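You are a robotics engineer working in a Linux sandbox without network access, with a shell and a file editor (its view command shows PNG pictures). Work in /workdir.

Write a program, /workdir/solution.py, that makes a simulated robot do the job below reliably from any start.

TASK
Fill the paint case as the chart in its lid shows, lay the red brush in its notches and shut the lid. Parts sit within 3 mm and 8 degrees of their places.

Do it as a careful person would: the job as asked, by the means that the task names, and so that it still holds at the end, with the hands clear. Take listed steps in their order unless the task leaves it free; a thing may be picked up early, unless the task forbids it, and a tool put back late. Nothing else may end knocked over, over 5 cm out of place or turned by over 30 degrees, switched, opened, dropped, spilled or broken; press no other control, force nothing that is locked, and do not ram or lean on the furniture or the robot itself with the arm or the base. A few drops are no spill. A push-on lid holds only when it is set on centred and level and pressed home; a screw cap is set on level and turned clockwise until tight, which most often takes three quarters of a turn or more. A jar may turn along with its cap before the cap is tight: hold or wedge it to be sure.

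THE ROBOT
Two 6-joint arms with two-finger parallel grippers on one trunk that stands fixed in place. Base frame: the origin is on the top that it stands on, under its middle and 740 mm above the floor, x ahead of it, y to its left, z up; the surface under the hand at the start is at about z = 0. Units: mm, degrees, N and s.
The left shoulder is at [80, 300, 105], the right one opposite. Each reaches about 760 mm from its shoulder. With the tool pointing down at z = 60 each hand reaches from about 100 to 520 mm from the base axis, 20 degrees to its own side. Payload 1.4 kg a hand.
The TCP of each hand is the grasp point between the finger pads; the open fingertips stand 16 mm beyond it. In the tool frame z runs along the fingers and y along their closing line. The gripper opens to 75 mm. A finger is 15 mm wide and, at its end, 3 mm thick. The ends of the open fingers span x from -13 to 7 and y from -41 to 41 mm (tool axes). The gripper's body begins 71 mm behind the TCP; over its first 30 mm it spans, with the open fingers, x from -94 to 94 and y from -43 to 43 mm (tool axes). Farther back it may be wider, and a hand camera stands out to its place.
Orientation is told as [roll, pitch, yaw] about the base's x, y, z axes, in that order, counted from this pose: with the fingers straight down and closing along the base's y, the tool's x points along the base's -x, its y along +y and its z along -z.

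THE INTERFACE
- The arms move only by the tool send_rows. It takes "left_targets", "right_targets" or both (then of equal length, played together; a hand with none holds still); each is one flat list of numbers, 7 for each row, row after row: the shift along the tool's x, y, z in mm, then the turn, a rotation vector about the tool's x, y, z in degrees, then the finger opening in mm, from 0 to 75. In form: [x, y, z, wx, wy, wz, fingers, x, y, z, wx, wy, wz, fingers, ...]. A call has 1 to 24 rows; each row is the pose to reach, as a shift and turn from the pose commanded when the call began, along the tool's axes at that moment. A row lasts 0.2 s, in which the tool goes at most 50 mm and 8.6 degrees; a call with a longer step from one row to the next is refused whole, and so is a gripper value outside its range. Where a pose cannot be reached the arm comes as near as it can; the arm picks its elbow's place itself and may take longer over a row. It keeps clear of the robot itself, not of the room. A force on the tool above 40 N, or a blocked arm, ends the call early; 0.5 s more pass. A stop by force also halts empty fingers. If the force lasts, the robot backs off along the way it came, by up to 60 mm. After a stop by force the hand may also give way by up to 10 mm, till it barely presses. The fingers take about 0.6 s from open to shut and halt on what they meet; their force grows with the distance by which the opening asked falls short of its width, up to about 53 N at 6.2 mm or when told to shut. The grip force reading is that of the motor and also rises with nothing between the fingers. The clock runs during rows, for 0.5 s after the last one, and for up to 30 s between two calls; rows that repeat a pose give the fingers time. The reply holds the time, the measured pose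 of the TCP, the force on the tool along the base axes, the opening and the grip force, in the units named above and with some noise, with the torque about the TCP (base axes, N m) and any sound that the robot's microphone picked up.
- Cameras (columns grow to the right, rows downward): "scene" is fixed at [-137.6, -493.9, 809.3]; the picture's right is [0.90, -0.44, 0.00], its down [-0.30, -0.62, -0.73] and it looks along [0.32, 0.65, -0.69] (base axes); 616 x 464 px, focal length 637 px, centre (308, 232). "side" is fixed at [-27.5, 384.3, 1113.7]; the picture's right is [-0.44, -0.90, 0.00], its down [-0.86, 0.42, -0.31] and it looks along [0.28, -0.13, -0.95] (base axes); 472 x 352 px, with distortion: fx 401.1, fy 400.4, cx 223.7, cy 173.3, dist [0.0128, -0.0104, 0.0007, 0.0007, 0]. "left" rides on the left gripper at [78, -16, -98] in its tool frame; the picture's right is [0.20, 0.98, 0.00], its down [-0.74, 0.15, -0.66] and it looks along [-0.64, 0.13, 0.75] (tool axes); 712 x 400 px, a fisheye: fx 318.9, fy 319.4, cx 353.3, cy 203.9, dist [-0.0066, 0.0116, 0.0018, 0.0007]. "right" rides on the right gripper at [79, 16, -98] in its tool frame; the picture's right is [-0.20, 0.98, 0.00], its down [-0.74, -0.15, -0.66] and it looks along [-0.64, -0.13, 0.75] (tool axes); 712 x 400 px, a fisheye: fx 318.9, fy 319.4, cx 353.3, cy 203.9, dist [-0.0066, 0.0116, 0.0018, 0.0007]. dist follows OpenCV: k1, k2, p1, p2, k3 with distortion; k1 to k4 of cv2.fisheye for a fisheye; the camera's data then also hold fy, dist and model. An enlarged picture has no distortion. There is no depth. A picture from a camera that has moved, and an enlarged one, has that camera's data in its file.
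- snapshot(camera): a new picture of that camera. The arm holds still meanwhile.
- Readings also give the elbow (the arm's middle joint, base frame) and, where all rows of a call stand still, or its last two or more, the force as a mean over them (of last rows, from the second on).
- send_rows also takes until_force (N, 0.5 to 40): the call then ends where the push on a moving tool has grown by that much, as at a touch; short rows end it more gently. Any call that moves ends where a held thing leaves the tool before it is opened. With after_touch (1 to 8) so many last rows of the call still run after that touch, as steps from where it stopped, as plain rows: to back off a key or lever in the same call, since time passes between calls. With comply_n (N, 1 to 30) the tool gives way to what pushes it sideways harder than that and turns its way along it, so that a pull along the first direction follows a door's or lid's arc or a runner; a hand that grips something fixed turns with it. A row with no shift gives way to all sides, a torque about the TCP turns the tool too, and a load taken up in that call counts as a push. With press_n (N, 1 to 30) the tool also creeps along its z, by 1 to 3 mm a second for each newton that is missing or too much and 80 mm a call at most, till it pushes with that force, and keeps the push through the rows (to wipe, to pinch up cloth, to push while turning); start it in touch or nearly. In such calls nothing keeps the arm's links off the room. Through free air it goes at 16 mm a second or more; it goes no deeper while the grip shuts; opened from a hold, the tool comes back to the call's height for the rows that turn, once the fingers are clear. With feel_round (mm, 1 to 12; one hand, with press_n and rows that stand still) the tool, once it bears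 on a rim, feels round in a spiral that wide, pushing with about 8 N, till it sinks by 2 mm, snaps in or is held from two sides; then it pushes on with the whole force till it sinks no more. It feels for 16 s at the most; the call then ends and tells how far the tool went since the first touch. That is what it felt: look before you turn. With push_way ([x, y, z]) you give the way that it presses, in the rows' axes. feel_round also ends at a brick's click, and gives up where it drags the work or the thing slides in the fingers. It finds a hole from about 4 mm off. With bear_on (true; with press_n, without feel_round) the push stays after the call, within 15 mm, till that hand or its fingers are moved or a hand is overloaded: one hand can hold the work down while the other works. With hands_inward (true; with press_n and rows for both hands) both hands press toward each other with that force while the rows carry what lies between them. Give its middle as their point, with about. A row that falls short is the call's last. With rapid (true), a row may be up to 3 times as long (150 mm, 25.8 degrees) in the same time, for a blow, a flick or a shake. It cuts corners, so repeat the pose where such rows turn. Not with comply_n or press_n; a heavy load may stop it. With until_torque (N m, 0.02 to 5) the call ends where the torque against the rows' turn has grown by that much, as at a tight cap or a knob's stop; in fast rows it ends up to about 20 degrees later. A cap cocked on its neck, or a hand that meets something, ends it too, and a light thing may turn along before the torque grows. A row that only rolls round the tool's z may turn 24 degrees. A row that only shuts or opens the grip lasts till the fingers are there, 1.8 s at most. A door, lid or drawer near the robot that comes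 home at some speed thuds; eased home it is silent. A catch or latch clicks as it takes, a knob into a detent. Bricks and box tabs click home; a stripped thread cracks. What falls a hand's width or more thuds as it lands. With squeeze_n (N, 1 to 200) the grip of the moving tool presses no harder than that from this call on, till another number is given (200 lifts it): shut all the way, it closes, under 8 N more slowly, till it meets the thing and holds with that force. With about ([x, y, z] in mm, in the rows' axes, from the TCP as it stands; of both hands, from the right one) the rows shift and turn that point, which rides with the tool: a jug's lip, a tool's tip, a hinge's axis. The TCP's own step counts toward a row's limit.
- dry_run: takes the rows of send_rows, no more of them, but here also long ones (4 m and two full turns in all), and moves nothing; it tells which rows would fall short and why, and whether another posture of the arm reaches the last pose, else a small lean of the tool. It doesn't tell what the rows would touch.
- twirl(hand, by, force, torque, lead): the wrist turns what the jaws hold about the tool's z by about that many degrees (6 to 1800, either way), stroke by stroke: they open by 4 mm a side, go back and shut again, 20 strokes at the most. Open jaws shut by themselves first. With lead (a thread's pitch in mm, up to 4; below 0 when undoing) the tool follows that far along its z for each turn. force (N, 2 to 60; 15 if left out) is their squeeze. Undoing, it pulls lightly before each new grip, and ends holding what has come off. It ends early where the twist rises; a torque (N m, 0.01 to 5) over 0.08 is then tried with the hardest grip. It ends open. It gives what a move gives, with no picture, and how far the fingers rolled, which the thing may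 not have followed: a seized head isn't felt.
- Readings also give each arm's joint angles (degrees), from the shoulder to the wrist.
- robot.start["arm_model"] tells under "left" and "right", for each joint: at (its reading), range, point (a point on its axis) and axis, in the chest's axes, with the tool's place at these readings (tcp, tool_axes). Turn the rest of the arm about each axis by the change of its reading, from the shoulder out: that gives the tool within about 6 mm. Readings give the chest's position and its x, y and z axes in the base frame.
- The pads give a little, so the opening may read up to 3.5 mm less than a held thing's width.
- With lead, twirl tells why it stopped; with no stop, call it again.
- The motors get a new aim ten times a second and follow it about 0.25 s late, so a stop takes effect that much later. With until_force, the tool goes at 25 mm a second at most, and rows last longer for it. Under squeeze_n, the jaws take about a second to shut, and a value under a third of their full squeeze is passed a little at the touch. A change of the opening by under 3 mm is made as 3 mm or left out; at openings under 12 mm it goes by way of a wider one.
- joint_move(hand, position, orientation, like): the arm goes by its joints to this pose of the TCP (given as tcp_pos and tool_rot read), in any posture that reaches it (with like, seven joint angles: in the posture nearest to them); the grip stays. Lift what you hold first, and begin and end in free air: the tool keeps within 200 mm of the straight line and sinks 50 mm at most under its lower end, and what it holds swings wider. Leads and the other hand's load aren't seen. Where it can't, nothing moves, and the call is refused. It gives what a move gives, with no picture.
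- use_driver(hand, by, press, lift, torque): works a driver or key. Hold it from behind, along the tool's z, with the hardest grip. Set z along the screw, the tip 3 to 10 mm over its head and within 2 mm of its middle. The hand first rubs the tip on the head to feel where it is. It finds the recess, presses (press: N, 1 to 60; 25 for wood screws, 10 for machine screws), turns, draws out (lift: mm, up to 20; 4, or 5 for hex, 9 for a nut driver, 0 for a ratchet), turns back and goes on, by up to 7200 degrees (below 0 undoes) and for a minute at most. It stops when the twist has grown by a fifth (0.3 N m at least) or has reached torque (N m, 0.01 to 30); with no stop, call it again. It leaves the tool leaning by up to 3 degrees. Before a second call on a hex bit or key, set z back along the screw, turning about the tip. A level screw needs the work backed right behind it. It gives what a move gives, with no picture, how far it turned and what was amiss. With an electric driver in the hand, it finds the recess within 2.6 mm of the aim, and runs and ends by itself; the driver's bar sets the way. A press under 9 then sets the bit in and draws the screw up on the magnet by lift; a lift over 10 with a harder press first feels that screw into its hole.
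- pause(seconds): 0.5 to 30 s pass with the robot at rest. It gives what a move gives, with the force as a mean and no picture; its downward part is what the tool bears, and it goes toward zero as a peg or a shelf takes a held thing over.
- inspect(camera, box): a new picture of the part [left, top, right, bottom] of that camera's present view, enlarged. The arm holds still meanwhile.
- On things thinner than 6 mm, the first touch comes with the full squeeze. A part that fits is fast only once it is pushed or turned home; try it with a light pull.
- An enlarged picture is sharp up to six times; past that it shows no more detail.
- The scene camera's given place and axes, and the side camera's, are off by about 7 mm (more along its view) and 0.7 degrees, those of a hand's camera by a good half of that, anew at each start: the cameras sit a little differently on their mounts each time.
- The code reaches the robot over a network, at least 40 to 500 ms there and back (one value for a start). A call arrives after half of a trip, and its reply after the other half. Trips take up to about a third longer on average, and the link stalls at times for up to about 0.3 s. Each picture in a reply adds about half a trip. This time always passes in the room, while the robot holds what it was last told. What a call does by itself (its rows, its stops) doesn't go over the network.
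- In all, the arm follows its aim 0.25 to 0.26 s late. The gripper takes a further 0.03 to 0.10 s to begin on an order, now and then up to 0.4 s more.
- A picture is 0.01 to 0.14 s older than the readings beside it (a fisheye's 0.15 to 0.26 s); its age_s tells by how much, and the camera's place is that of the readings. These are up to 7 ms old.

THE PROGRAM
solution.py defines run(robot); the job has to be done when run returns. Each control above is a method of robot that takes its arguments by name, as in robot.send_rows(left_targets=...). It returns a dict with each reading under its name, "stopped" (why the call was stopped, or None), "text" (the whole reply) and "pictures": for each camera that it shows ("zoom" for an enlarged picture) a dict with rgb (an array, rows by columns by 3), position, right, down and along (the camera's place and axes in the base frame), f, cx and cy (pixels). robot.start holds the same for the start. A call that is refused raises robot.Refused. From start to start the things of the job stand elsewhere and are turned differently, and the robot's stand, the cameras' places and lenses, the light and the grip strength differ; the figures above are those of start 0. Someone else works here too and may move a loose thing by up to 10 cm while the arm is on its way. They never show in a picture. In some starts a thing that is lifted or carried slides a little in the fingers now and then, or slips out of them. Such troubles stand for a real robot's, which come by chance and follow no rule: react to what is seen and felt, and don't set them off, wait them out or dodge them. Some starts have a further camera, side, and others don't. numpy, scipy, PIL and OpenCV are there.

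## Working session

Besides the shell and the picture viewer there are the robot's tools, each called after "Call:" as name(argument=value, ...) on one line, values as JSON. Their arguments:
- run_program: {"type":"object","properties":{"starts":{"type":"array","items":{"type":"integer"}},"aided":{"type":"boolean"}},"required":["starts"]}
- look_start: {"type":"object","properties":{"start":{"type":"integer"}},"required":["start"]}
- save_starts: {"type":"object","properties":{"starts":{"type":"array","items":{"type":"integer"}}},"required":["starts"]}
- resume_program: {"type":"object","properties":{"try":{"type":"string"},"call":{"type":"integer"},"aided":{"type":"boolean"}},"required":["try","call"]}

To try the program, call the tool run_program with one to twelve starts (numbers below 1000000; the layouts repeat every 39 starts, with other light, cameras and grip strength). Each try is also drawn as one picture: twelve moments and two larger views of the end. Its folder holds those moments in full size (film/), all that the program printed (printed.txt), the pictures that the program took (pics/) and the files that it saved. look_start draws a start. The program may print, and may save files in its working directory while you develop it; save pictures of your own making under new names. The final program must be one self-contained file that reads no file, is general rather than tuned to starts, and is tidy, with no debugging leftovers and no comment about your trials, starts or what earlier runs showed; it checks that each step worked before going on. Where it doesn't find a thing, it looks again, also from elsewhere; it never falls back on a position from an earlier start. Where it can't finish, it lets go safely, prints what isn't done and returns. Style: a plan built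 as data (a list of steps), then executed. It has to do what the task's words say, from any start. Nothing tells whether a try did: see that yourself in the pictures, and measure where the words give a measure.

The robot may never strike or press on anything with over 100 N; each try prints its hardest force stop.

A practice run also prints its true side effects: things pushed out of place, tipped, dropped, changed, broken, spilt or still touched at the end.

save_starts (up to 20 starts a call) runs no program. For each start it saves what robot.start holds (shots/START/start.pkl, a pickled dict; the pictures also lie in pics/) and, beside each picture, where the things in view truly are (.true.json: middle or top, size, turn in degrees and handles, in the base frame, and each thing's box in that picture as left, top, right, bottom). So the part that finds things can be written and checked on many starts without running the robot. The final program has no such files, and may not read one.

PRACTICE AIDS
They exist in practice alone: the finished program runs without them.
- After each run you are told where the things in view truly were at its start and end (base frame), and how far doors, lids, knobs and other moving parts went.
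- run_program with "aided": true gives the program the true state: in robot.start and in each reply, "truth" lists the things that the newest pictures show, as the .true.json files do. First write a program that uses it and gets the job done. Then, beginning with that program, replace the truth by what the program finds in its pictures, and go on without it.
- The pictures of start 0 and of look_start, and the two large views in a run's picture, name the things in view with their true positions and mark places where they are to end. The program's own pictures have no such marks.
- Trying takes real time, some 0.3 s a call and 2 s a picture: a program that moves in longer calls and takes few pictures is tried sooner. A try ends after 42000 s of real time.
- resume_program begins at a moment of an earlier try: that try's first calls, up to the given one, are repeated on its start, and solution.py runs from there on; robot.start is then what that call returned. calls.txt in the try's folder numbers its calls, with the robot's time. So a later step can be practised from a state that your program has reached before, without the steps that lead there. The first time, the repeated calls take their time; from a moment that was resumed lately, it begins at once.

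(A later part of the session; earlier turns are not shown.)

```bash
cd /workdir; cat src/55_scene.py src/60_job.py
```

```text
# ---------------------------------------------------------------------------
# What is known of the things
# ---------------------------------------------------------------------------

UNLIKE, BOUNCE = 6.5, 220.0


class Scene:
    """The things on the table, kept up to date from each wide picture."""

    def __init__(self, trodden):
        self.table, self.trodden = Table(), trodden
        self.case, self.case_doubt, self.lid, self.seen_shut = None, np.inf, LID_OPEN, False
        self.swatches = [[] for _ in WELLS]
        self.pans, self.filled, self.fallen = [], {}, None
        self.brush, self.rest, self.brush_height, self.brush_laid = None, None, REST_Z, False

    def lid_blocks(self):
        return [] if self.case is None else lid_blocks(self.case, self.lid)

    def lying(self):
        """The loose parts that no hand holds."""
        return [part for part in self.pans + [self.brush] if part and part.pose is not None]

    def in_case(self, pose):
        return self.case is not None and (np.abs(apply(inv(self.case), pose[:3, 3])[:2]) < CASE_HALF).all()

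    def low_blocks(self, without=None):
        boxes = [part.block(part.pose) for part in self.lying() if part is not without]
        if self.case is not None:
            boxes += case_blocks(self.case) + notch_blocks(self.case)
            boxes += [pan_block(self.case @ SEATS[k]) for k in self.filled]
        return boxes + ([] if self.rest is None else rest_blocks(self.rest))

    def obstacles(self, without=None):
        """Till the case is found, its lid may stand anywhere."""
        lid = self.lid_blocks() or [block(HERE, (170, -900, 0), (900, 900, 175))]
        return self.low_blocks(without) + lid + [self.table]

    def complete(self):
        return self.brush and len(self.assignment()) + len(self.filled) == len(WELLS)

    def take_in(self, picture, arm=None):
        """Bring everything up to date from a wide picture. Gives the case's fit in it, or None."""
        case = self.track_case(picture, arm)
        self.track_pans(picture, arm)
        self.track_brush(picture)
        self.table.add(picture, self.lid_blocks())
        self.update_table()
        return case

    def update_table(self):
        lid = [] if self.case is None else lid_blocks(self.case, LID_OPEN)[:1]
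        self.table.update(self.low_blocks() + lid + self.trodden + FOOT_PLATES)

    def track_case(self, picture, arm):
        """Find the case in a picture, near where it was if that is known. Gives the fit or None."""
        if self.case is None:
            self.table.add(picture, [])
            places = Table.CELLS[::2, ::2][cv2.erode(np.uint8(~self.table.bare), disc(11))[::2, ::2] > 0]
            places = places[picture.shows(picture.pixels(places)) & (picture.sharpness(places) > 0.42)]
            places = places[(norm(places - (350, 0, 0)) < 420) & (places[:, 0] > 130)]
            guesses = level_frames(places, range(0, 360, 6))
            fit = find_case(picture, guesses, FINE_STAGES, self.filled, self.lid) if len(places) else None
        elif self.lid == 0:
            fit = find_shut_case(picture, self.case)
            self.seen_shut |= fit is not None
            if fit is None and find_case(picture, self.case[None], NEAR_STAGES, self.filled, LID_OPEN):
                self.lid = LID_OPEN
            return fit
        else:
            fit = self.refind_case(picture)
        if fit is None:
            return None
        if arm:
            arm.learn(picture, fit, is_case=True)
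        doubt = picture.doubt(fit.pose[:3, 3])
        trust, slack = (8, 1.5 * doubt) if arm else (0, 25 + doubt)
        if self.case is None or doubt < self.case_doubt + trust or norm(fit.pose[:2, 3] - self.case[:2, 3]) > slack:
            self.place_case(arm.reckoning.case if arm else fit.pose, doubt)
        for k, readings in enumerate(self.swatches if self.lid == LID_OPEN else []):
            colour = swatch_colour(picture, fit.pose, k)
            if colour is not None:
                readings.append((picture.sharpness(fit.pose[:3, 3]), colour))
        return fit

    def place_case(self, pose, doubt):
        """Parts that lie in the case go along with it; no pan can stand on the table there."""
        case = level(pose)
        for part in self.lying():
            if self.in_case(part.pose):
                part.pose = case @ inv(self.case) @ part.pose
        self.case, self.case_doubt = case, doubt
        self.pans = [pan for pan in self.pans if not (pan.stands and self.in_case(pan.pose))]

    def take_up(self, part):
        part.pose = None
        self.brush_height = BRUSH_RADIUS if part is self.brush else self.brush_height

    def seat(self, pan, well):
        self.pans.remove(pan)
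        self.filled[well] = pan

    def unseat(self, well, pose):
        """Count a well's pan as loose again; pose is in the case's frame."""
        self.pans.append(self.filled.pop(well))
        self.pans[-1].pose, self.pans[-1].doubt = self.case @ pose, 4.0

    def lose(self, part, pose):
        """Count a part as fallen near this pose, so that it is looked for."""
        self.pans = [pan for pan in self.pans if pan is not part]
        self.brush = None if part is self.brush else self.brush
        self.fallen, part.pose = part, pose
        self.table.unseen[norm(Table.CELLS[..., :2] - pose[:2, 3]) < 90] = 1.0

    def near_fall(self, point):
        return isinstance(self.fallen, Pan) and norm(point[:2] - self.fallen.pose[:2, 3]) < BOUNCE

    def track_fallen_pan(self, picture, least):
        """Take the fallen pan back if the picture shows it with so high a rating."""
        known = [pan.pose for pan in self.pans if pan.pose is not None] + list(self.case @ SEATS[list(self.filled)])
        middles = apply(np.reshape(known, (-1, 4, 4)), [PAN_MIDDLE]).reshape(-1, 3)
        eye, pan = picture.pose[:3, 3], self.fallen

        def support(point):
            if self.near_fall(point) and in_sight(point, eye, self.lid_blocks()):
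                return TRAY_Z if self.in_case(shift(*point)) else 0.0
            return None

        for rating, fit in find_fallen_pans(picture, support, pan.colour):
            pose = self.brought_to_rest(fit.pose, eye)
            dbg('fallen? %.2f' % rating, short(fit.pose), short(pose)) if rating > least - 0.1 else None  #D
            if rating > least and pose is not None and (norm(middles - apply(pose, PAN_MIDDLE)) > 13).all():
                self.fallen, pan.pose, pan.doubt = None, pose, 15.0
                self.pans.append(pan)
                return

    def brought_to_rest(self, pose, eye):
        """A pan's frame, moved along the line of sight to where it lies on something; None if that is far off."""
        poses = frame(p=np.arange(-14, 23)[:, None] * unit(pose[:3, 3] - eye)) @ pose
        points = apply(poses, grid(*np.linspace(-0.4, 0.4, 5) * PAN[:, None]) + PAN_MIDDLE)
        boxes = case_blocks(self.case) + notch_blocks(self.case) + ([] if self.rest is None else rest_blocks(self.rest))
        boxes += [pan_block(self.case @ SEATS[k]) for k in self.filled]
        sunk = np.min([points[..., 2]] + [box.distance(points) for box in boxes], (0, 2)) < 1.5
        pose = poses[sunk.argmax()]
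        if sunk[0] or not sunk.any():
            return None
        lying = Pan.on_table(pose)
        clear = min(box.distance(apply(lying, Pan.BALLS[:, :3])).min() for box in boxes) > 2
        return lying if clear else pose

    def refind_case(self, picture):
        tray = apply(self.case, grid(np.linspace(-110, 110, 7), (-60, -14, 42), (TRAY_Z,)))
        if (picture.shows(picture.pixels(tray)) & in_sight(tray, picture.pose[:3, 3], self.lid_blocks())).sum() < 4:
            return None
        near = find_case(picture, self.case[None], NEAR_STAGES, self.filled, self.lid)
        if near and near.share > 0.78:
            return near
        far = find_case(picture, self.case @ moves(120, 7, 30, 5), FINE_STAGES, self.filled, self.lid)
        return max(filter(None, (near, far)), key=lambda fit: fit.found * fit.share, default=None)

    def track_pans(self, picture, arm):
        """Merge the pans in a picture with the known ones; forget those in whose place it shows bare table."""
        places = Table.CELLS[40:-20, 30:-30].reshape(-1, 3)
        taken = [] if self.case is None else [block(self.case, (*np.negative(CASE_HALF), 0), (*CASE_HALF, 1), 8)]
        for box in taken + [pan_block(pan.pose, 14) for pan in self.pans if pan.pose is not None and not pan.stands]:
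            places = places[box.distance(places) > 0]
        sightings = []
        for fit in find_pans(picture, places):
            colour, doubt = pan_colour(picture, fit.pose), picture.doubt(fit.pose[:3, 3])
            if colour is not None and doubt < 45:
                sightings.append(Pan(level(fit.pose), doubt, [(picture.sharpness(fit.pose[:3, 3]), colour)]))
        lying = [pan for pan in self.pans if pan.stands]
        costs = np.array([[norm(new.pose[:2, 3] - old.pose[:2, 3]) / (12 + new.doubt + old.doubt)
                           + colour_gap(new.colour, old.colour) / 5 for old in lying] for new in sightings])
        costs = np.minimum(costs.reshape(len(sightings), len(lying)), 1.4)
        pairs = [(sightings[i], lying[j]) for i, j in zip(*linear_sum_assignment(costs)) if costs[i, j] < 1.4]
        for new, old in pairs:
            old.readings += new.readings
            if new.doubt < old.doubt + 3 or norm(new.pose[:2, 3] - old.pose[:2, 3]) > 5 + new.doubt + old.doubt:
                old.pose, old.doubt = new.pose, new.doubt
        met = [pan for pair in pairs for pan in pair]
        self.pans = [pan for pan in self.pans if pan in met or pan not in lying or not self.gone(picture, pan)]
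        self.pans += [pan for pan in sightings if pan not in met and not self.near_fall(pan.pose[:3, 3])]

    @staticmethod
    def gone(picture, part):
        """Whether the picture shows bare table all over where a part should be."""
        place = part.pose[:3, 3] * (1, 1, 0)
        reach = 1 + picture.doubt(place) / 2
        pixels = picture.pixels(place + grid((-reach, 0, reach), (-reach, 0, reach), (8,)))
        return (picture.sharpness(place) > 0.6 and picture.shows(pixels, 12).all()
                and picture.sample(pixels, picture.kinds[GREEN]).mean() > 0.85)

    def track_brush(self, picture):
        """The brush is taken to lie on its rest till a hand has had it."""
        known = self.brush
        if self.brush_laid or known and known.pose is None:
            return
        fit = find_brush(picture, self.brush_height)
        if fit is None:
            self.brush = None if known and self.gone(picture, known) else known
            return
        pose = picture.at_height(fit.pose, LAID_Z if self.in_case(fit.pose) else self.brush_height)
        doubt = picture.doubt(pose[:3, 3])
        whole = picture.shows(picture.pixels(apply(pose, [(x, 0, 0) for x in (-BRUSH_HALF, *FERRULE)]))).all()
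        if known is None or norm(pose[:2, 3] - known.pose[:2, 3]) > (15 + 2 * doubt if whole else 70) or (
                whole and doubt < known.doubt + 3):
            self.brush, self.fallen = known or Brush(pose, doubt), None if isinstance(self.fallen, Brush) else self.fallen
            self.brush.pose, self.brush.doubt = pose, doubt
            self.rest = level(pose) if pose[2, 3] == REST_Z else self.rest

    def assignment(self):
        """For each empty well whose colour has been found, the pan."""
        wells = [k for k, readings in enumerate(self.swatches) if readings]
        if not wells or not self.pans:
            return {}
        chart = np.array([best_colour(self.swatches[k], 1.0) for k in wells])
        gaps = np.array([pan.unlike(chart) for pan in self.pans])
        fitting = (gaps < np.minimum(gaps.min(1, keepdims=True) + 2, UNLIKE)) & [k not in self.filled for k in wells]
        pairs = zip(*linear_sum_assignment(np.where(fitting, gaps, UNLIKE) ** 2))
        return {wells[j]: self.pans[i] for i, j in pairs if fitting[i, j]}

    def hiding_places(self):
        """Points on the table where something may still lie unseen, each with how likely that is."""
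        weight = self.table.unseen * ~self.table.under(self.low_blocks() + FOOT_PLATES, 10)
        weight = cv2.erode(weight, disc(2))[::4, ::4]
        places = Table.CELLS[::4, ::4] + (0, 0, 8)
        middle = (330, 0, 0) if self.case is None else self.case[:3, 3]
        weight = weight * ramp(norm(places - middle), 620, 380)
        weight *= ramp(np.minimum(*(norm(places - arm_base(side)) for side in SIDE)), 760, 640)
        weight *= np.where(self.table.at(self.table.to_edge, places) > 0, 1.0, 0.15)
        return places[weight > 0.01], weight[weight > 0.01]


# ---------------------------------------------------------------------------
# Getting about and looking round
# ---------------------------------------------------------------------------

def other(side):
    return "right" if side == "left" else "left"


def shifted(before, after, period=360):
    return norm(before[:2, 3] - after[:2, 3]) > 16 or abs(wrap(yaw_of(before) - yaw_of(after), period)) > 9


class Rig:
    """The two arms and the cameras in the scene."""

    def __init__(self, robot):
        self.robot, self.rng = robot, np.random.default_rng(0)
        self.reckoning = Reckoning()
        self.arms = {side: Arm(robot, side, self.reckoning) for side in SIDE}
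        self.scene = Scene([arm.shadow() for arm in self.arms.values()] + [block(HERE, (-50, -50, 0), (50, 50, 1))])
        self.fixed = {name: Picture(data) for name, data in robot.start["pictures"].items() if name not in SIDE}

    def space(self, arm, opening, without=None, other_at=None, loaded=True):
        """The room for an arm; other_at is a tool frame at which to imagine the other arm."""
        mate = self.arms[other(arm.side)]
        return Space(arm, self.scene.obstacles(without), opening, arm.load_balls() if loaded else None,
                     mate.balls(other_at))

    def travel(self, arm, goal, opening=None, wary=False):
        """Go to a tool frame by a clear way. If wary, stop short of it to see that the case has stayed put."""
        opening = arm.opening if opening is None else opening
        way = self.space(arm, arm.width if arm.load else max(opening, arm.opening)).way(arm.aim, goal, self.rng)
        if way is None:
            raise Blocked(f"no clear way for the {arm.side} arm")
        pace = 2.0 if arm.load else 3.5
        far = np.flatnonzero(norm(way[:, :3, 3] - goal[:3, 3]) > 90)
        if wary and len(far) > 3:
            arm.move(way[:far[-1] + 1], opening, pace)
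            case, way = self.scene.case, way[far[-1] + 1:]
            self.glance(arm)
            if shifted(case, self.scene.case):
                raise Moved("the case")
        arm.move(way, opening, pace)

    def berth(self, arm):
        """A place near its own base where an arm is out of the way."""
        space = Space(arm, self.scene.obstacles(), OPEN)
        out = SIDE[arm.side]
        tools = space.tools([(bearing * out, radius, z, 0, pitch, 0) for bearing in (30, 10, -10, -30)
                             for radius in (190, 240) for z, pitch in ((130, -10), (205, -25))])
        return tools[np.argmax(np.minimum(space.gaps(tools), 20) - 0.1 * np.arange(len(tools)))]

    def park(self, arm):
        berth = self.berth(arm)
        if norm(arm.aim[:3, 3] - berth[:3, 3]) > 10 or norm(to_vector(inv(arm.aim) @ berth)[3:]) > 5:
            self.travel(arm, berth)

    def hide_robot(self, picture, looking=None):
        for arm in self.arms.values():
            centres, radii = arm.balls()
            count = sum(map(len, LINK_BALLS[:2])) if arm is looking else len(radii)
            picture.hide_balls(centres[:count], np.maximum(radii[:count], 9))
        for post in POSTS:
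            centres = line(post.a, post.b, 20)
            picture.hide_balls(centres, np.full(len(centres), post.radius))
        return picture

    def glance(self, arm):
        """Take in a wide picture from a hand's camera."""
        picture = self.hide_robot(arm.glance(), arm)
        if arm.load:
            arm.hide_load(picture, 6.0)
        return picture, self.scene.take_in(picture, arm)

    def zoom_fixed(self, name, middle, reach):
        """Take in a fixed camera's enlarged picture of a square on the table, if that is in its view."""
        lens = self.fixed[name]
        pixels = lens.pixels(middle + grid((-reach, reach), (-reach, reach), (0, 30)))
        low, high = np.clip(pixels.min(0), 0, lens.size), np.clip(pixels.max(0), 0, lens.size)
        if (high - low).min() > 25 and np.abs(pixels).max() < 5000:
            zoom = self.robot.inspect(camera=name, box=np.r_[low, high].astype(int).tolist())["pictures"]["zoom"]
            self.scene.take_in(self.hide_robot(Picture(zoom, lens.gain)))

    def scan_fixed(self):
        """Go over the table with the fixed cameras wherever something may still be hiding."""
        for name, lens in self.fixed.items():
            picture = self.hide_robot(Picture(self.robot.snapshot(camera=name)["pictures"][name], lens.gain))
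            self.scene.take_in(picture)
            tiles = list(grid((20, 290, 540), (-420, -140, 140, 420), (0,)))
            while tiles and not self.scene.complete():
                places, weights = self.scene.hiding_places()
                weights = weights * picture.shows(picture.pixels(places)) * (self.scene.table.at(
                    self.scene.table.to_edge, places) > 0) * in_sight(places, picture.pose[:3, 3], self.scene.lid_blocks())
                gains = [weights @ (np.abs(places - tile)[:, :2].max(1) < 150) for tile in tiles]
                if max(gains) < 1.0:
                    break
                self.zoom_fixed(name, tiles.pop(int(np.argmax(gains))), 175)

    def view(self, places, weights, normal=(0, 0, 1), least=0.5, sides=tuple(SIDE), near=330, square=0.6):
        """Move a hand to where its camera sees most of the places, and take that in. Gives the arm, or None.

        A place counts in full from within `near`, if the line of sight's cosines to its normal and to the camera's axis
        are about as high as `square`.
        """
        if len(places) > 350:
            chosen = self.rng.choice(len(places), 350, p=weights / weights.sum())
            places, weights = places[chosen], np.full(350, weights.sum() / 350)
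        offers = []
        for arm in (self.arms[side] for side in sides if not self.arms[side].load and self.arms[side].at_lid is None):
            space = self.space(arm, OPEN)
            options = self.rng.uniform((-130, 130, 70, -118, -60, -40), (130, 620, 330, 118, 15, 40), (4000, 6))
            options = options[space.room(space.tools(options)) > 6]
            cameras = space.tools(options) @ arm.mount
            way = cameras[:, None, :3, 3] - places
            worth = (arm.lens.shows(arm.lens.project(apply(inv(cameras), places)), 30) * ramp(norm(way), 2 * near, near)
                     * ramp((unit(way) * normal).sum(-1), square - 0.4, square)
                     * ramp(-(unit(way) * cameras[:, None, :3, 2]).sum(-1), square - 0.5, square - 0.1)
                     * in_sight(places, cameras[:, None, :3, 3], self.scene.lid_blocks()[:1])) @ weights
            rating = worth / (1 + space.length(options, space.coordinates(arm.aim)) / 2500)
            best = np.argsort(-rating)[:200]
            best = best[(space.gaps(space.tools(options[best])) > 18) & (worth[best] > least)]
            offers += [(rating[k], arm, space, space.tools(options[k])) for k in best[:3]]
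        for _, arm, space, tool in sorted(offers, key=lambda offer: -offer[0]):
            way = space.way(arm.aim, tool, self.rng)
            if way is not None:
                arm.move(way, OPEN, pace=3.5)
                self.glance(arm)
                return arm
        return None

    def look_where_it_fell(self):
        """Look closely, from one side after another, round the place where a part was lost."""
        scene = self.scene
        for n in range(7):
            if scene.fallen is None:
                break
            middle, steps = scene.fallen.pose[:3, 3] * (1, 1, 0), np.linspace(-1, 1, 5) * (50 + 15 * n)
            normal = rot(2, 137 * n) @ rot(1, 22) @ (0, 0, 1)
            arm = self.view(middle + grid(steps, steps, (15,)), np.ones(25), normal, near=230, square=0.95)
            for half_width in (130, 200) if arm else ():
                if isinstance(scene.fallen, Pan):
                    picture = self.hide_robot(arm.look(middle, half_width), arm)
                    scene.track_fallen_pan(picture, max(0.78 - 0.06 * n, 0.52))
        scene.fallen = None

    def look_again(self, found):
        """Search afresh for something that is not where it was."""
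        self.scene.table.unseen = np.maximum(self.scene.table.unseen, 0.15)
        self.scan_fixed()
        self.search(found, 8)

    def search(self, found, views):
        for _ in range(views):
            if found() or not self.view(*self.scene.hiding_places()):
                break
```

```bash
cd /workdir; cat src/62_carry.py
```

```text
# ---------------------------------------------------------------------------
# Choosing how to move a part
# ---------------------------------------------------------------------------

STANDOFF, LOOKING_HEIGHT = (60.0, 35.0), 16.0


@dataclass
class Move:
    rating: float
    arm: Arm
    grip: Grip
    goal: np.ndarray


def rate_stops(space, tools):
    """How well a hand can come down to each tool frame, by its clearance and its joints' room; -inf if not at all."""
    stops = np.array([shift(z=z) @ tools for z in (0.0, 7.0, STANDOFF[-1])])
    room = space.room(stops).min(0)
    ratings = np.full(len(tools), -np.inf)
    worth = np.flatnonzero(room > 4)
    if len(worth):
        down, low, high = space.gaps(stops[:, worth]).reshape(3, -1)
        gap = np.minimum(low, high)
        reach = norm(tools[worth, :2, 3] - arm_base(space.side)[:2])
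        rating = np.minimum(gap, 9) + 0.4 * np.minimum(room[worth], 14) - 0.008 * reach - 2 * np.maximum(4 - gap, 0)
        ratings[worth] = np.where((down > 0.3) & (gap > 1.5), rating - space.dislike(tools[worth]), -np.inf)
    return ratings


def release_opening(width):
    """Between two seated pans of a row, and beside the brush, the fingers have little room."""
    return width + (12.0 if width == PAN[1] else NARROW_GAPE)


def free_arms(rig):
    """Each arm that may pick something up, with where the other one will be meanwhile."""
    for arm in rig.arms.values():
        mate = rig.arms[other(arm.side)]
        if arm.at_lid is None:
            yield arm, rig.berth(mate) if mate.at_lid is None else mate.at_lid


def rate_grips(rig, arm, other_at, part, grips, poses, letting_go=False):
    """For each grip and each pose of the part, how well the hand can stand there."""
    openings = np.array([release_opening(grip.width) if letting_go else grip.opening for grip in grips])
    tools = np.reshape([grip.squared if letting_go else grip.tool for grip in grips], (-1, 1, 4, 4))
    tools = np.reshape(poses, (1, -1, 4, 4)) @ tools
    ratings = np.zeros(tools.shape[:2])
    for opening in set(openings):
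        some = tools[openings == opening]
        space = rig.space(arm, opening, part, other_at, loaded=False)
        ratings[openings == opening] = scored(partial(rate_stops, space), some.reshape(-1, 4, 4), 300).reshape(some.shape[:2])
    return ratings


def best_first(ratings, things):
    return [(ratings[k], things[k]) for k in np.argsort(-ratings) if ratings[k] > -np.inf]


def ways_to_pick(rig, part, makeshift=False):
    """For each free arm: the other arm's place, and the rated grips by which it can take the part, best first."""
    grips = part.grips(part.pose) + (part.makeshift_grips() if makeshift else [])
    tools = shift(z=LOOKING_HEIGHT) @ part.pose @ np.array([grip.tool for grip in grips])
    for arm, other_at in free_arms(rig):
        hidden = ~in_sight(np.tile(part.pose[:3, 3], (len(grips), 1)), (tools @ arm.mount)[:, :3, 3], rig.scene.lid_blocks())
        ratings = rate_grips(rig, arm, other_at, part, grips, part.pose)[:, 0] + [grip.liking for grip in grips]
        yield arm, other_at, best_first(ratings - 8 * hidden, grips)


def best_grip(rig, part, makeshift=False):
    return max((rated[0][0] for _, _, rated in ways_to_pick(rig, part, makeshift) if rated), default=-np.inf)


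def best_move(rig, part, goals, likings=0.0, most_grips=99, makeshift=False):
    """The best way in which one hand can bring a part to one of the goals, or None."""
    found = []
    for arm, other_at, rated in ways_to_pick(rig, part, makeshift):
        if rated and len(goals):
            picks, grips = zip(*rated[:most_grips])
            ratings = np.c_[list(picks)] + rate_grips(rig, arm, other_at, part, grips, goals, letting_go=True) + likings
            i, j = np.unravel_index(ratings.argmax(), ratings.shape)
            found += [Move(ratings[i, j], arm, grips[i], goals[j])] if ratings[i, j] > -np.inf else []
    return max(found, key=lambda move: move.rating, default=None)


def free_spots(rig, part, pose, count=100):
    """Frames, and their likings, at which to let a part that is posed so go on bare table, well away from everything."""
    scene, table = rig.scene, rig.scene.table
    x, y, yaw = rig.rng.uniform((100, -450, 0), (520, 450, 360), (2000, 3)).T
    spots = frame(rot(2, yaw), np.column_stack([x, y, 0 * x]))
    points = apply(spots, part.BALLS[::2, :3])
    gaps = [o.distance(points) for o in scene.low_blocks(part) + FOOT_PLATES]
    gaps += [o.distance(points) - 50 for o in POSTS + [table]] + [table.at(table.to_edge, points) - 50]
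    gaps += [o.distance(points + (0, 0, z)) - 45 for o in lid_blocks(scene.case, LID_OPEN) for z in (0, 150)]
    spots = spots[(np.min(gaps, (0, 2)) > 24) & table.at(table.bare, spots[:, :3, 3])]
    distances = norm(spots[:, :3, 3] - (pose[:3, 3] + (280, 0, 0)) / 2)
    spots = spots[np.argsort(distances * rig.rng.uniform(0.3, 1, len(spots)))[:count]]
    stances, likings = part.ways_to_lie(pose)
    return (spots[:, None] @ stances).reshape(-1, 4, 4), np.tile(likings, len(spots))


def move_aside(rig, part, goals=None):
    """A move to a free spot, or None. If there are goals, one more move has to bring the part to one of them."""
    if part.tumbled:
        return best_move(rig, part, *free_spots(rig, part, part.pose, 40))
    spots, likings = free_spots(rig, part, part.pose)
    if goals is not None:
        grips, onward = part.grips(part.on_table(part.pose)), np.full(len(spots), -np.inf)
        for arm, other_at in free_arms(rig):
            ratings = rate_grips(rig, arm, other_at, part, grips, goals, letting_go=True).max(1)
            for rating, grip in best_first(ratings + [grip.liking for grip in grips], grips)[:8]:
                onward = np.maximum(onward, rating + rate_grips(rig, arm, other_at, part, [grip], spots)[0])
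        spots, likings = spots[onward > -np.inf], 1.5 * onward[onward > -np.inf]
    return best_move(rig, part, spots, likings, 6, makeshift=best_grip(rig, part) < 4)


# ---------------------------------------------------------------------------
# Picking up and putting down
# ---------------------------------------------------------------------------

def raised(rig, arm, tool, opening, heights, without=None):
    """The tool frame lifted by the first of the heights that leaves it room."""
    tools = np.array([shift(z=z) @ tool for z in heights])
    space = rig.space(arm, opening, without)
    room = np.minimum(space.gaps(tools), 2 * space.room(tools))
    return tools[np.argmax(np.minimum(room, 10) - 0.01 * np.arange(len(tools)))]


def look_closely(rig, arm, part):
    """Measure a lying part from near by; gives its frame as this hand sees it."""
    picture = arm.look(apply(part.pose, (0, 0, 8)), 145 if isinstance(part, Pan) else 260)
    fit = part.locate(picture)
    if fit is None:
        rig.scene.lose(part, part.pose)
        raise Moved(f"the {part.NAME}")
    if isinstance(part, Pan):
        colour = pan_colour(picture, fit.pose) if stance_of(fit.pose) == UPRIGHT else None
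        dbg('colour', np.array2string(colour, precision=2) if colour is not None else None, np.array2string(part.colour, precision=2), picture.sharpness(fit.pose[:3, 3]))  #D
        part.readings += [] if colour is None else [(picture.sharpness(fit.pose[:3, 3]), colour)]
        if part.stands:
            arm.learn(picture, fit, is_case=False)
    return fit.pose


def pick(rig, part, move, still_wanted=lambda: True):
    arm, grip, scene = move.arm, move.grip, rig.scene
    mate, opening = rig.arms[other(arm.side)], grip.opening
    if mate.at_lid is None:
        rig.park(mate)
    planned, case = part.pose, scene.case
    rig.travel(arm, raised(rig, arm, planned @ grip.tool, opening, STANDOFF), opening, wary=near_lid(scene, planned))
    rig.glance(arm)
    if part not in scene.pans + [scene.brush] or shifted(planned, part.pose, 180) or not still_wanted():
        raise Moved(f"the {part.NAME}")
    if shifted(case, scene.case):
        raise Moved("the case")
    if abs(wrap(yaw_of(part.pose) - yaw_of(planned))) > 90:
        if isinstance(part, Brush):
            raise Moved("the brush")
        part.pose = part.pose @ HALF_TURN
    if part.doubt > 10:
        pose = look_closely(rig, arm, part)
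        part.pose, part.doubt = level(pose, part.pose[2, 3]) if tilt_of(part.pose) < 1 else pose, 5.0
        turn = norm(to_vector(inv(planned) @ part.pose)[3:])
        gap = rig.space(arm, opening, part).gaps(part.pose @ grip.tool)[0]
        if gap < -1.5 or 25 < turn < 155:
            raise Moved(f"the {part.NAME}")
    arm.settle(shift(z=LOOKING_HEIGHT) @ part.pose @ grip.tool)
    pose = look_closely(rig, arm, part)
    dbg('close', to_vector(inv(part.pose) @ pose), arm.offsets)  #D
    if not still_wanted():
        raise Setback("the pan is not of the colour that it seemed")
    arm.settle(pose @ grip.tool @ inv(arm.tool) @ arm.aim, (0, 0, -9.0))
    arm.move(opening=0, squeeze_n=part.SQUEEZE)
    if not grip.width - 4 < arm.width < max(grip.width + 2, opening - 8):
        arm.move(opening=opening)
        raise Setback(f"the fingers did not close on the {part.NAME}")
    arm.load = Load(part, inv(arm.tool) @ pose, arm.width)
    scene.take_up(part)
    arm.move(raised(rig, arm, arm.aim, arm.width, (33.0, 25.0)), pace=1.2)


def near_lid(scene, pose):
    return min(box.distance(pose[:3, 3] + (0, 0, 100)) for box in scene.lid_blocks()) < 170


def look_at_load(arm, measure=True):
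    """A close picture with the held part marked as hidden in it, after finding anew how that sits in the fingers."""
    load = arm.load
    picture = arm.look(arm.tool[:3, 3], 190 if isinstance(load.part, Pan) else 260)
    if measure:
        load.find(picture, arm.tool)
    arm.hide_load(picture, 0.7)
    return picture


def let_go(rig, arm, opening):
    """Open the fingers and lift them clear."""
    load, arm.load = arm.load, None
    load.part.pose, load.part.doubt = arm.tool @ load.held, 12.0
    arm.move(opening=opening)
    arm.move([shift(z=12) @ arm.aim, raised(rig, arm, arm.aim, opening, (32.0, 24.0))], pace=0.8)


def set_down(rig, arm, *wanted):
    """Stand the held part on the table: at a wanted frame if the way there is clear, else on any free spot."""
    spots, likings = free_spots(rig, arm.load.part, arm.tool @ arm.load.held, 200)
    tools = shift(z=1) @ spots @ inv(arm.load.held)
    ratings = scored(partial(rate_stops, rig.space(arm, arm.width + GAPE, loaded=False)), tools)
    others = best_first(ratings + likings - 0.02 * norm(tools[:, :3, 3] - arm.tool[:3, 3]), spots)[:20:5]
    for goal in [*wanted, *(spot for _, spot in others)]:
        with suppress(Blocked):
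            rig.travel(arm, raised(rig, arm, goal @ inv(arm.load.held), arm.width, (33.0, 25.0)))
            break
    else:
        raise Setback(f"there is no free spot for the {arm.load.part.NAME}")
    with suppress(Awkward):
        look_at_load(arm)
    part, held = arm.load.part, arm.load.held
    arm.move(shift(z=5) @ goal @ inv(held), pace=0.8)
    arm.lower(held[:3, 3], goal[2, 3] - 1.0, np.array([0, 0, 1.0]))
    let_go(rig, arm, arm.width + GAPE)
    part.pose = part.on_table(part.pose)
    rig.glance(arm)


def put_aside(rig, part, move):
    pick(rig, part, move)
    set_down(rig, move.arm, move.goal)


# ---------------------------------------------------------------------------
# Putting parts into the case
# ---------------------------------------------------------------------------

def measure_case(rig, arm, picture):
    """The case's frame as this hand sees it in a close picture."""
    scene = rig.scene
    fit = find_case(picture, scene.case[None], NEAR_STAGES, scene.filled, scene.lid)
    if fit is None:
        raise Moved("the case")
    arm.learn(picture, fit, is_case=True)
    scene.place_case(fit.pose, 4.0)
    return fit.pose


def approach(rig, arm, goals):
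    """Bring the held part over the one of the goals (in the case's frame) that suits its grip, and give that goal."""
    scene, held = rig.scene, arm.load.held
    rig.park(rig.arms[other(arm.side)])
    ratings = rate_stops(rig.space(arm, arm.width + 3, loaded=False), shift(z=2) @ scene.case @ goals @ inv(held))
    if ratings.max() == -np.inf:
        raise Awkward(f"the {arm.load.part.NAME} cannot be put in as it is held")
    goal, case = goals[ratings.argmax()], scene.case
    rig.travel(arm, raised(rig, arm, case @ goal @ inv(held), arm.width, (30.0, 24.0)), wary=True)
    rig.glance(arm)
    if shifted(case, scene.case):
        raise Moved("the case")
    return goal


class Seating:
    """A held pan on its way into a well, which leaves it only half a millimetre a side.

    The pan is tilted, its low corner dipped into the well and slid into the well's corner; then it can go down.
    gaps are from the low corner to the well's two walls, height is that corner's over the tray.
    """

    TILT, HOVER_GAP, DIP = (4.5, 6.0), 3.0, -1.6

    def __init__(self, rig, arm, well):
        self.rig, self.arm, self.mouth = rig, arm, shift(*WELLS[well], TRAY_Z)
        self.place = rig.scene.case @ self.mouth
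        self.signs = max(grid((1, -1), (1, -1)), key=self.rate_corner)
        self.measure()

    @property
    def corner(self):
        return np.r_[self.signs * PAN[:2] / 2, 0]

    def rate_corner(self, signs):
        """The corner toward the arm's base is best, unless the tilted hand would come near the lid."""
        self.signs, arm = signs, self.arm
        tool = self.place @ self.posed(self.HOVER_GAP, 8.0) @ inv(arm.load.gripped)
        space = self.rig.space(arm, arm.width, loaded=False)
        return min(space.gaps(tool)[0], space.room(tool), 5) + 0.8 * signs @ np.sign(apply(inv(self.place), arm_base(arm.side))[:2])

    def measure(self, sunk=False):
        """A sunk pan's lower edges are hidden, so its place in the hand is then taken as it was."""
        arm = self.arm
        self.place = measure_case(self.rig, arm, look_at_load(arm, not sunk)) @ self.mouth
        self.pan = inv(self.place) @ arm.tool @ arm.load.held
        low = apply(self.pan, self.corner)
        self.gaps, self.height = WELL_HALF - self.signs * low[:2], low[2]
        dbg('gaps', self.gaps, 'h %.1f' % low[2], 'pan', to_vector(self.pan), 'held', to_vector(arm.load.held)[:3], 'sunk' * sunk)  #D

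    def posed(self, gaps, height, tilt=1.0):
        r = rot(1, self.TILT[1] * tilt * self.signs[0]) @ rot(0, -self.TILT[0] * tilt * self.signs[1])
        return frame(r, np.r_[self.signs * (np.array(WELL_HALF) - gaps), height]) @ shift(*-self.corner)

    def aim_for(self, pan):
        """The aim that moves the pan from where it was measured to this frame."""
        return self.place @ pan @ inv(self.place @ self.pan) @ self.arm.aim

    def hover(self):
        for n in range(7):
            wanted = self.posed(self.HOVER_GAP, 4.0 if self.height < 12 else 6.0)
            aim = between(self.arm.aim, self.aim_for(wanted), [1.0 if n < 2 else 0.7])[0]
            self.arm.settle(aim, self.place[:3, :3] @ np.r_[3 * self.signs, -6])
            self.measure()
            turn = to_vector(inv(wanted) @ self.pan)[3:]
            if (np.abs(self.gaps - self.HOVER_GAP).max() < 1.8 and 1 < self.height < 9
                    and abs(turn[2]) < 0.6 and norm(turn) < 1.8):
                break

    def slide(self):
        """Whether the low corner got into the well's corner."""
        up = self.place[:3, 2]
        self.arm.lower(apply(self.arm.load.held, self.corner), self.place[:3, 3] @ up + self.DIP, up)
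        step = np.r_[self.signs * (self.gaps + 2.8), 0]
        for _ in range(5):
            self.arm.move(shift(*self.place[:3, :3] @ step) @ self.arm.aim, pace=0.2)
            self.measure(sunk=True)
            if self.gaps.min() < (-2.2 if self.height < -1.0 else -0.9):
                break
            if self.gaps.max() < 0.75 and self.height < -0.6:
                return True
            step = np.r_[self.signs * (self.gaps + 0.8) * (self.gaps > 0.6), np.clip(self.DIP - self.height, -2, 1)]
        return False

    def sink(self):
        """Whether the pan went down."""
        self.arm.move([self.aim_for(self.posed(self.gaps, -4.5, 0.8)), self.aim_for(self.posed(self.gaps + 1, -7, 0.1))],
                      pace=0.25)
        self.measure(sunk=True)
        return self.pan[2, 3] < -2.5 and np.abs(self.pan[:2, 3]).max() < 2.8


def seat_pan(rig, arm, well):
    if approach(rig, arm, well_goals(well))[0, 0] < 0:
        arm.load.gripped = arm.load.gripped @ HALF_TURN
    for _ in range(4):
        seating = Seating(rig, arm, well)
        seating.hover()
        if seating.slide() and seating.sink():
            break
        arm.move(shift(z=14) @ arm.tool, pace=0.5)
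    else:
        raise Awkward("the pan did not go into its well")
    part = arm.load.part
    let_go(rig, arm, release_opening(PAN[np.abs(arm.load.held[1, :2]).argmax()]))
    confirm_seat(rig, arm, part, well)


def confirm_seat(rig, arm, pan, well):
    """See that the pan sits in its well, and that those beside it still do."""
    scene = rig.scene
    scene.seat(pan, well)
    picture = arm.look(apply(scene.case, SEATS[well, :3, 3]), 190)
    try:
        case = measure_case(rig, arm, picture)
    except Moved:
        scene.unseat(well, SEATS[well])
        raise
    for k in list(scene.filled):
        top = apply(case @ SEATS[k], loop(*PAN[:2] / 2, PAN[2], 4))
        if k == well or picture.shows(picture.pixels(top)).all() and picture.sharpness(top).mean() > 2.4:
            pose = find_lodged_pan(picture, case, SEATS[k])
            dbg('lodged', k, None if pose is None else to_vector(inv(SEATS[k]) @ pose))  #D
            if pose is not None and not sits(pose, SEATS[k]):
                scene.unseat(k, pose)
            elif pose is None and k == well:
                scene.lose(scene.filled.pop(k), scene.case @ SEATS[k])
    if well not in scene.filled:
        raise Setback("the pan does not sit in its well")


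def lay_in_notches(rig, arm):
    scene, brush = rig.scene, arm.load.part
    goal = approach(rig, arm, BRUSH_GOALS)
    height = 14.0
    for _ in range(8):
        place = measure_case(rig, arm, look_at_load(arm)) @ goal
        off = inv(place) @ arm.tool @ arm.load.held
        ends = apply(off, [(-NOTCH_X, 0, 0), (NOTCH_X, 0, 0)])
        dbg('brush off', to_vector(off), 'held', to_vector(arm.load.held)[:3])  #D
        if abs(off[0, 3]) < 1.2 and np.abs(ends[:, 1]).max() < 1.5 and np.ptp(ends[:, 2]) < 2.5 and off[2, 3] < 11:
            break
        upright = frame(rot(0, np.degrees(np.arctan2(off[2, 1], off[2, 2]))), (0, 0, height))
        arm.settle(place @ upright @ inv(place @ off) @ arm.aim)
        height = 8.5
    arm.lower(arm.load.held[:3, 3], (place[:3, 3] + 0.5 * place[:3, 2]) @ place[:3, 2], place[:3, 2])
    let_go(rig, arm, release_opening(2 * BRUSH_RADIUS))
    brush.pose = scene.case @ goal
    confirm_brush(rig, arm)


def confirm_brush(rig, arm):
    scene, brush = rig.scene, rig.scene.brush
    picture = arm.look(brush.pose[:3, 3], 260)
    fit = brush.locate(picture)
    if fit is None:
        scene.lose(brush, brush.pose)
        raise Setback("the brush is not seen in its notches")
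    seen, hidden = inv(picture.pose) @ fit.pose, picture.hidden.copy()
    picture.hide(apply(seen, brush_block(HERE, 1.0).corners()))
    case, picture.hidden = measure_case(rig, arm, picture), hidden
    free = inv(case) @ picture.pose @ seen
    fit = fit_brush(picture, case @ level(free, LAID_Z), 3.0, 0.3)
    laid = free if fit is None else inv(case) @ fit.pose
    brush.pose = scene.case @ level(laid, LAID_Z)
    dbg('laid', to_vector(free), to_vector(laid))  #D
    scene.brush_laid = (norm(laid[:2, 3] - (0, NOTCH_Y)) < 2.2 and abs(yaw_of(laid)) < 3
                        and abs(free[2, 3] - LAID_Z) < 4 and tilt_of(free) < 3.5)
    if not scene.brush_laid:
        raise Setback("the brush does not lie right in its notches")
```

```bash
cd /workdir; cat src/70_survey.py; cat dev/exp_sab.py
```

```text
# ---------------------------------------------------------------------------
# The steps of the job
# ---------------------------------------------------------------------------

def note_first_pictures(rig):
    for picture in rig.fixed.values():
        rig.scene.take_in(rig.hide_robot(picture))
    for arm in rig.arms.values():
        rig.scene.take_in(rig.hide_robot(arm.adopt(rig.robot.start["pictures"][arm.side]), arm), arm)


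def raise_hands(rig):
    """Lift both hands above the height of any open lid."""
    for arm in rig.arms.values():
        space = Space(arm, [], OPEN)
        bearing, radius, _, heading = space.coordinates(arm.aim)[:4]
        arm.move(space.tools([(bearing, radius, 205, heading, -20, 0), (bearing, 220, 205, 0, -25, 0)]), OPEN, pace=3)
    rig.scan_fixed()


def find_the_case(rig):
    rig.search(lambda: rig.scene.case is not None, 5)


def read_the_chart(rig):
    scene = rig.scene
    for _ in range(4):
        unread = [k for k, readings in enumerate(scene.swatches) if not readings]
        if unread:
            lid = lid_frame(scene.case, LID_OPEN)
            tray = apply(scene.case, grid(np.linspace(-100, 100, 4), (-40, 40), (TRAY_Z + 1,)))
            places = np.vstack([apply(lid, SWATCHES[unread] * (1, 1, 0) + (0, 0, LID_INNER - 1)), tray])
            normals = np.vstack([np.tile(-lid[:3, 2], (len(unread), 1)), np.tile((0, 0, 1), (len(tray), 1))])
            rig.view(places, np.r_[np.full(len(unread), 8 / len(unread)), np.ones(len(tray))], normals)


def sight_the_case(rig):
    """Once both hands have seen the case, they agree on where things are."""
    tray = apply(rig.scene.case, grid(np.linspace(-110, 110, 6), (-60, 0, 60), (TRAY_Z + 1,)))
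    for side in [*SIDE] * 2:
        if side not in rig.reckoning.sighted:
            rig.view(tray, np.ones(len(tray)), least=4, sides=[side])


def find_the_parts(rig):
    rig.search(rig.scene.complete, 10)


def look_round(rig, centres, views):
    """Look at what counts as an obstacle near these places only because it has not been seen."""
    table, places = rig.scene.table, Table.CELLS[::4, ::4]
    nearness = ramp(norm(places[:, :, None] - np.array(centres) * (1, 1, 0)).min(-1), 300, 120)
    for _ in range(views):
        weights = nearness * (table.distance(places) < 0) * ramp(table.unseen[::4, ::4], 0.2, 0.8)
        if weights.sum() < 10 or not rig.view(places[weights > 0], weights[weights > 0], least=8):
            break


def round_the_lid(scene):
    return list(apply(scene.case, grid((-120, 0, 120), (-60, 150), (0,))))


def find_the_room(rig):
    look_round(rig, round_the_lid(rig.scene) + [part.pose[:3, 3] for part in rig.scene.lying()], 5)


def is_trapped(rig, part):
    """Whether a part lies near the lid, where no hand can get at it."""
    return (part.pose is not None and near_lid(rig.scene, part.pose)
            and best_grip(rig, part) < 0 and best_grip(rig, part, makeshift=True) < 2)


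def clear_behind_lid(rig, trapped=None):
    """One hand holds the lid forward while the other looks behind it and fetches out what lies there."""
    scene = rig.scene
    behind = apply(scene.case, grid(np.linspace(-110, 110, 8), (112, 135, 160), (8,)))
    trapped = trapped or [pan for pan in scene.assignment().values() if is_trapped(rig, pan)]
    all_found = scene.complete()
    if all_found and not trapped:
        return
    spot = behind[np.argmax(scene.table.at(scene.table.unseen, behind) - 0.002 * norm(behind - behind.mean(0)))]
    fork = best_hold(rig, trapped or [Pan(flat(*spot[:2], yaw_of(scene.case)), 0.0)])
    if fork is None:
        look_round(rig, round_the_lid(scene), 3)
        raise Setback("the lid cannot be held aside")
    helper = rig.arms[other(fork.arm.side)]
    try:
        take_lid(rig, fork)
        if not all_found:
            rig.view(behind, np.ones(len(behind)))
        for part in trapped + [pan for pan in scene.pans if pan not in trapped and under_lid(scene.case, pan.pose)]:
            if part in scene.lying() and (move := move_aside(rig, part)):
                put_aside(rig, part, move)
    finally:
        with suppress(Setback):
            steady(rig, helper)
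            rig.park(helper)
        leave_lid_open(rig, fork)
    if any(is_trapped(rig, part) for part in trapped):
        raise Setback("something is still out of reach behind the lid")


def under_lid(case, pose):
    x, y, _ = apply(inv(case), pose[:3, 3])
    return abs(x) < CASE_HALF[0] + 10 and 0 < y - HINGE[1] < 110


def fetch(rig, wanted, goals):
    """Get the part that wanted() names into a hand that can bring it to a goal (in the case's frame)."""
    scene = rig.scene
    for arm in rig.arms.values():
        if arm.load and arm.load.part is wanted():
            return arm
        if arm.load:
            set_down(rig, arm)
    rig.look_where_it_fell()
    for stray in [pan for pan in scene.pans if pan is not wanted() and scene.in_case(pan.pose)]:
        if move := move_aside(rig, stray):
            put_aside(rig, stray, move)
    if wanted() is None:
        rig.look_again(lambda: wanted() is not None)
    for n in range(5):
        part = wanted()
        if part is None:
            clear_behind_lid(rig)
            continue
        direct = None if part.tumbled else best_move(rig, part, scene.case @ goals)
        aside = None if direct and direct.rating > 0 else move_aside(rig, part, scene.case @ goals)
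        if aside:
            put_aside(rig, part, aside)
        elif direct:
            pick(rig, part, direct, lambda: wanted() is part)
            return direct.arm
        elif n > 0 and near_lid(scene, part.pose):
            clear_behind_lid(rig, [part])
        else:
            round_it = part.pose[:3, 3] + grid(np.linspace(-120, 120, 7), np.linspace(-120, 120, 7), (0,))
            rig.view(round_it, 0.1 + scene.table.at(scene.table.unseen, round_it))
    raise Setback("it is not found, or no hand can take it")


def is_in_after_all(rig, well):
    """Take a second look at a pan that is at its well but was not seen to sit there."""
    pan, seat = rig.scene.assignment().get(well), (rig.scene.case @ SEATS[well])[:3, 3]
    if pan in rig.scene.lying() and not pan.tumbled and norm(pan.pose[:2, 3] - seat[:2]) < 8:
        arm = rig.view(seat[None] + (0, 0, PAN[2]), np.ones(1), near=160, square=0.9)
        with suppress(Setback):
            arm and confirm_seat(rig, arm, pan, well)
    return well in rig.scene.filled


def fill_well(rig, well):
    if is_in_after_all(rig, well):
        return
    arm = fetch(rig, lambda: rig.scene.assignment().get(well), well_goals(well))
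    try:
        seat_pan(rig, arm, well)
    except Awkward:
        set_down(rig, arm)
        raise


def lay_the_brush(rig):
    arm = fetch(rig, lambda: rig.scene.brush, BRUSH_GOALS)
    try:
        lay_in_notches(rig, arm)
    except Awkward:
        set_down(rig, arm)
        raise


def ease_lid_down(rig):
    """Turn the lid as far down as a hand can follow it, and slip the fingers off."""
    scene = rig.scene
    fork = next((fork for end in (LET_DOWN, 15.0, 35.0, 60.0) for fork in ways_to_fork(rig, end)), None)
    if fork is None:
        look_round(rig, round_the_lid(scene), 3)
        raise Setback("no hand can turn the lid")
    arm = fork.arm
    try:
        take_lid(rig, fork)
    except Setback:
        if scene.lid > 20:
            leave_lid_open(rig, fork)
            raise
    arm.at_lid, scene.lid = None, 0.0
    away = fork.drawn_back(scene.case, fork.end, 30)
    arm.move([away, raised(rig, arm, away, OPEN, (40.0, 20.0, 0.0))], OPEN, pace=0.8)


def shut_the_lid(rig):
    scene = rig.scene
    if scene.lid > 0:
        ease_lid_down(rig)
    top = apply(scene.case, loop(*CASE_HALF, HINGE[2] + LID_OUTER + 1, 30))
    rig.view(top, np.ones(len(top)))


def withdraw(rig):
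    for arm in rig.arms.values():
        if arm.load:
            set_down(rig, arm)
        rig.park(arm)


def steady(rig, arm):
    """After a setback: note whether the hand still holds its part, lift it clear and look round."""
    if arm.load and arm.width < arm.load.width - 4:
        rig.scene.lose(arm.load.part, arm.tool @ arm.load.held)
        arm.load = None
    if arm.tool[2, 3] < 60:
        arm.move(raised(rig, arm, arm.tool, arm.width, (70 - arm.tool[2, 3], 25.0, 12.0)),
                 None if arm.load else max(arm.opening, arm.width + 4))
        rig.glance(arm)


# ---------------------------------------------------------------------------
# The plan
# ---------------------------------------------------------------------------

@dataclass
class Step:
    """do(rig) is tried till done(scene) holds. A step without done only prepares others, and may be given up."""
    name: str
    do: object
    done: object = None
    tries: int = 3


PLAN = [
    Step("note what the first pictures show", note_first_pictures),
    Step("raise the hands", raise_hands),
    Step("find the case", find_the_case, lambda scene: scene.case is not None),
    Step("let both hands sight the case", sight_the_case),
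    Step("read the chart", read_the_chart, lambda scene: all(scene.swatches)),
    Step("find the pans and the brush", find_the_parts),
    Step("see how much room there is", find_the_room),
    Step("fetch out pans from behind the lid", clear_behind_lid),
    *(Step(f"fill well {k % 6 + 1} of the {('back', 'front')[k // 6]} row", partial(fill_well, well=k),
           lambda scene, k=k: k in scene.filled, tries=7) for k in range(len(WELLS))),
    Step("lay the brush in its notches", lay_the_brush, lambda scene: scene.brush_laid, tries=7),
    Step("shut the lid", shut_the_lid, lambda scene: scene.seen_shut, tries=5),
]


def attempt(rig, step):
    """Try a step once. Gives what went wrong, or None; the hands are then clear of the work again."""
    try:
        return step.do(rig)
    except Exception as setback:
        print(f"{step.name}: {setback}")
        isinstance(setback, Setback) or dbg('!!CRASH', __import__('traceback').format_exc())  #D
        for arm in rig.arms.values():
            if arm.tool[2, 3] < 90 and not isinstance(setback, Moved):
                arm.spoilt.append(arm.tool)
            with suppress(Exception):
                steady(rig, arm)
        with suppress(Exception):
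            rig.look_where_it_fell()
        return setback


def execute(rig, plan):
    """Always work at the first step that is not done, be it one that has come undone. Gives those left."""
    tries, through = {step.name: step.tries for step in plan}, set()
    while left := [step for step in plan if not (step.done(rig.scene) if step.done else step.name in through)]:
        step = left[0]
        if tries[step.name] <= 0:
            break
        setback = attempt(rig, step)
        tries[step.name] -= 0.4 if isinstance(setback, Moved) else 1
        if setback is None or tries[step.name] <= 0:
            through.add(step.name)
    return left


def run(robot):
    rig = Rig(robot)
    left = [step.name for step in execute(rig, PLAN) if step.done]
    print("Not done: " + "; ".join(left) if left else "The case is filled, the brush laid in and the lid shut.")
    execute(rig, [Step("draw the hands back", withdraw)])

# dev only: let parts fall behind the program's back
SAB = dict(n=0, rng=np.random.default_rng(11), done=[])
_travel = Rig.travel
def _sab_travel(rig, arm, goal, opening=None, wary=False):
    rng = SAB['rng']
    if arm.load and arm.load.part not in SAB['done'] and all(a.at_lid is None for a in rig.arms.values()):
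        SAB['done'].append(arm.load.part); SAB['n'] += 1; n = SAB['n']
        brush = isinstance(arm.load.part, Brush)
        if n % 2 == 1 or brush:
            space = rig.space(arm, arm.width + 20)
            way = rig.space(arm, arm.width).way(arm.aim, goal, rng)
            kind = ['end', 'mid', 'harsh'][(n // 2) % 3] if not brush else ('end', 'mid')[int(rig.scene.case[0, 3]) % 2]
            way = way if kind == 'end' else way[:int(len(way) * rng.uniform(0.3, 0.9)) + 1]
            arm.move(way, pace=2.0)
            if kind == 'harsh':
                for _ in range(3000):
                    c = space.coordinates(arm.aim); c[2] = rng.uniform(50, 100); c[4:] = rng.uniform((-65, -45), (35, 45))
                    tool = space.tools(c)
                    if tilt_of(tool @ arm.load.held) > 50 and space.gaps(tool)[0] > 14 and joint_room(joints_of(arm.side, tool)) > 6:
                        with suppress(Blocked): _travel(rig, arm, tool)
                        break
            dbg('!!SABOTAGE', kind, short(arm.tool @ arm.load.held))
            load, arm.load = arm.load, None
            arm.move(opening=arm.width + 12, rest=3); arm.load = load
            arm.move(opening=0, rest=3)
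    return _travel(rig, arm, goal, opening, wary)
Rig.travel = _sab_travel
```

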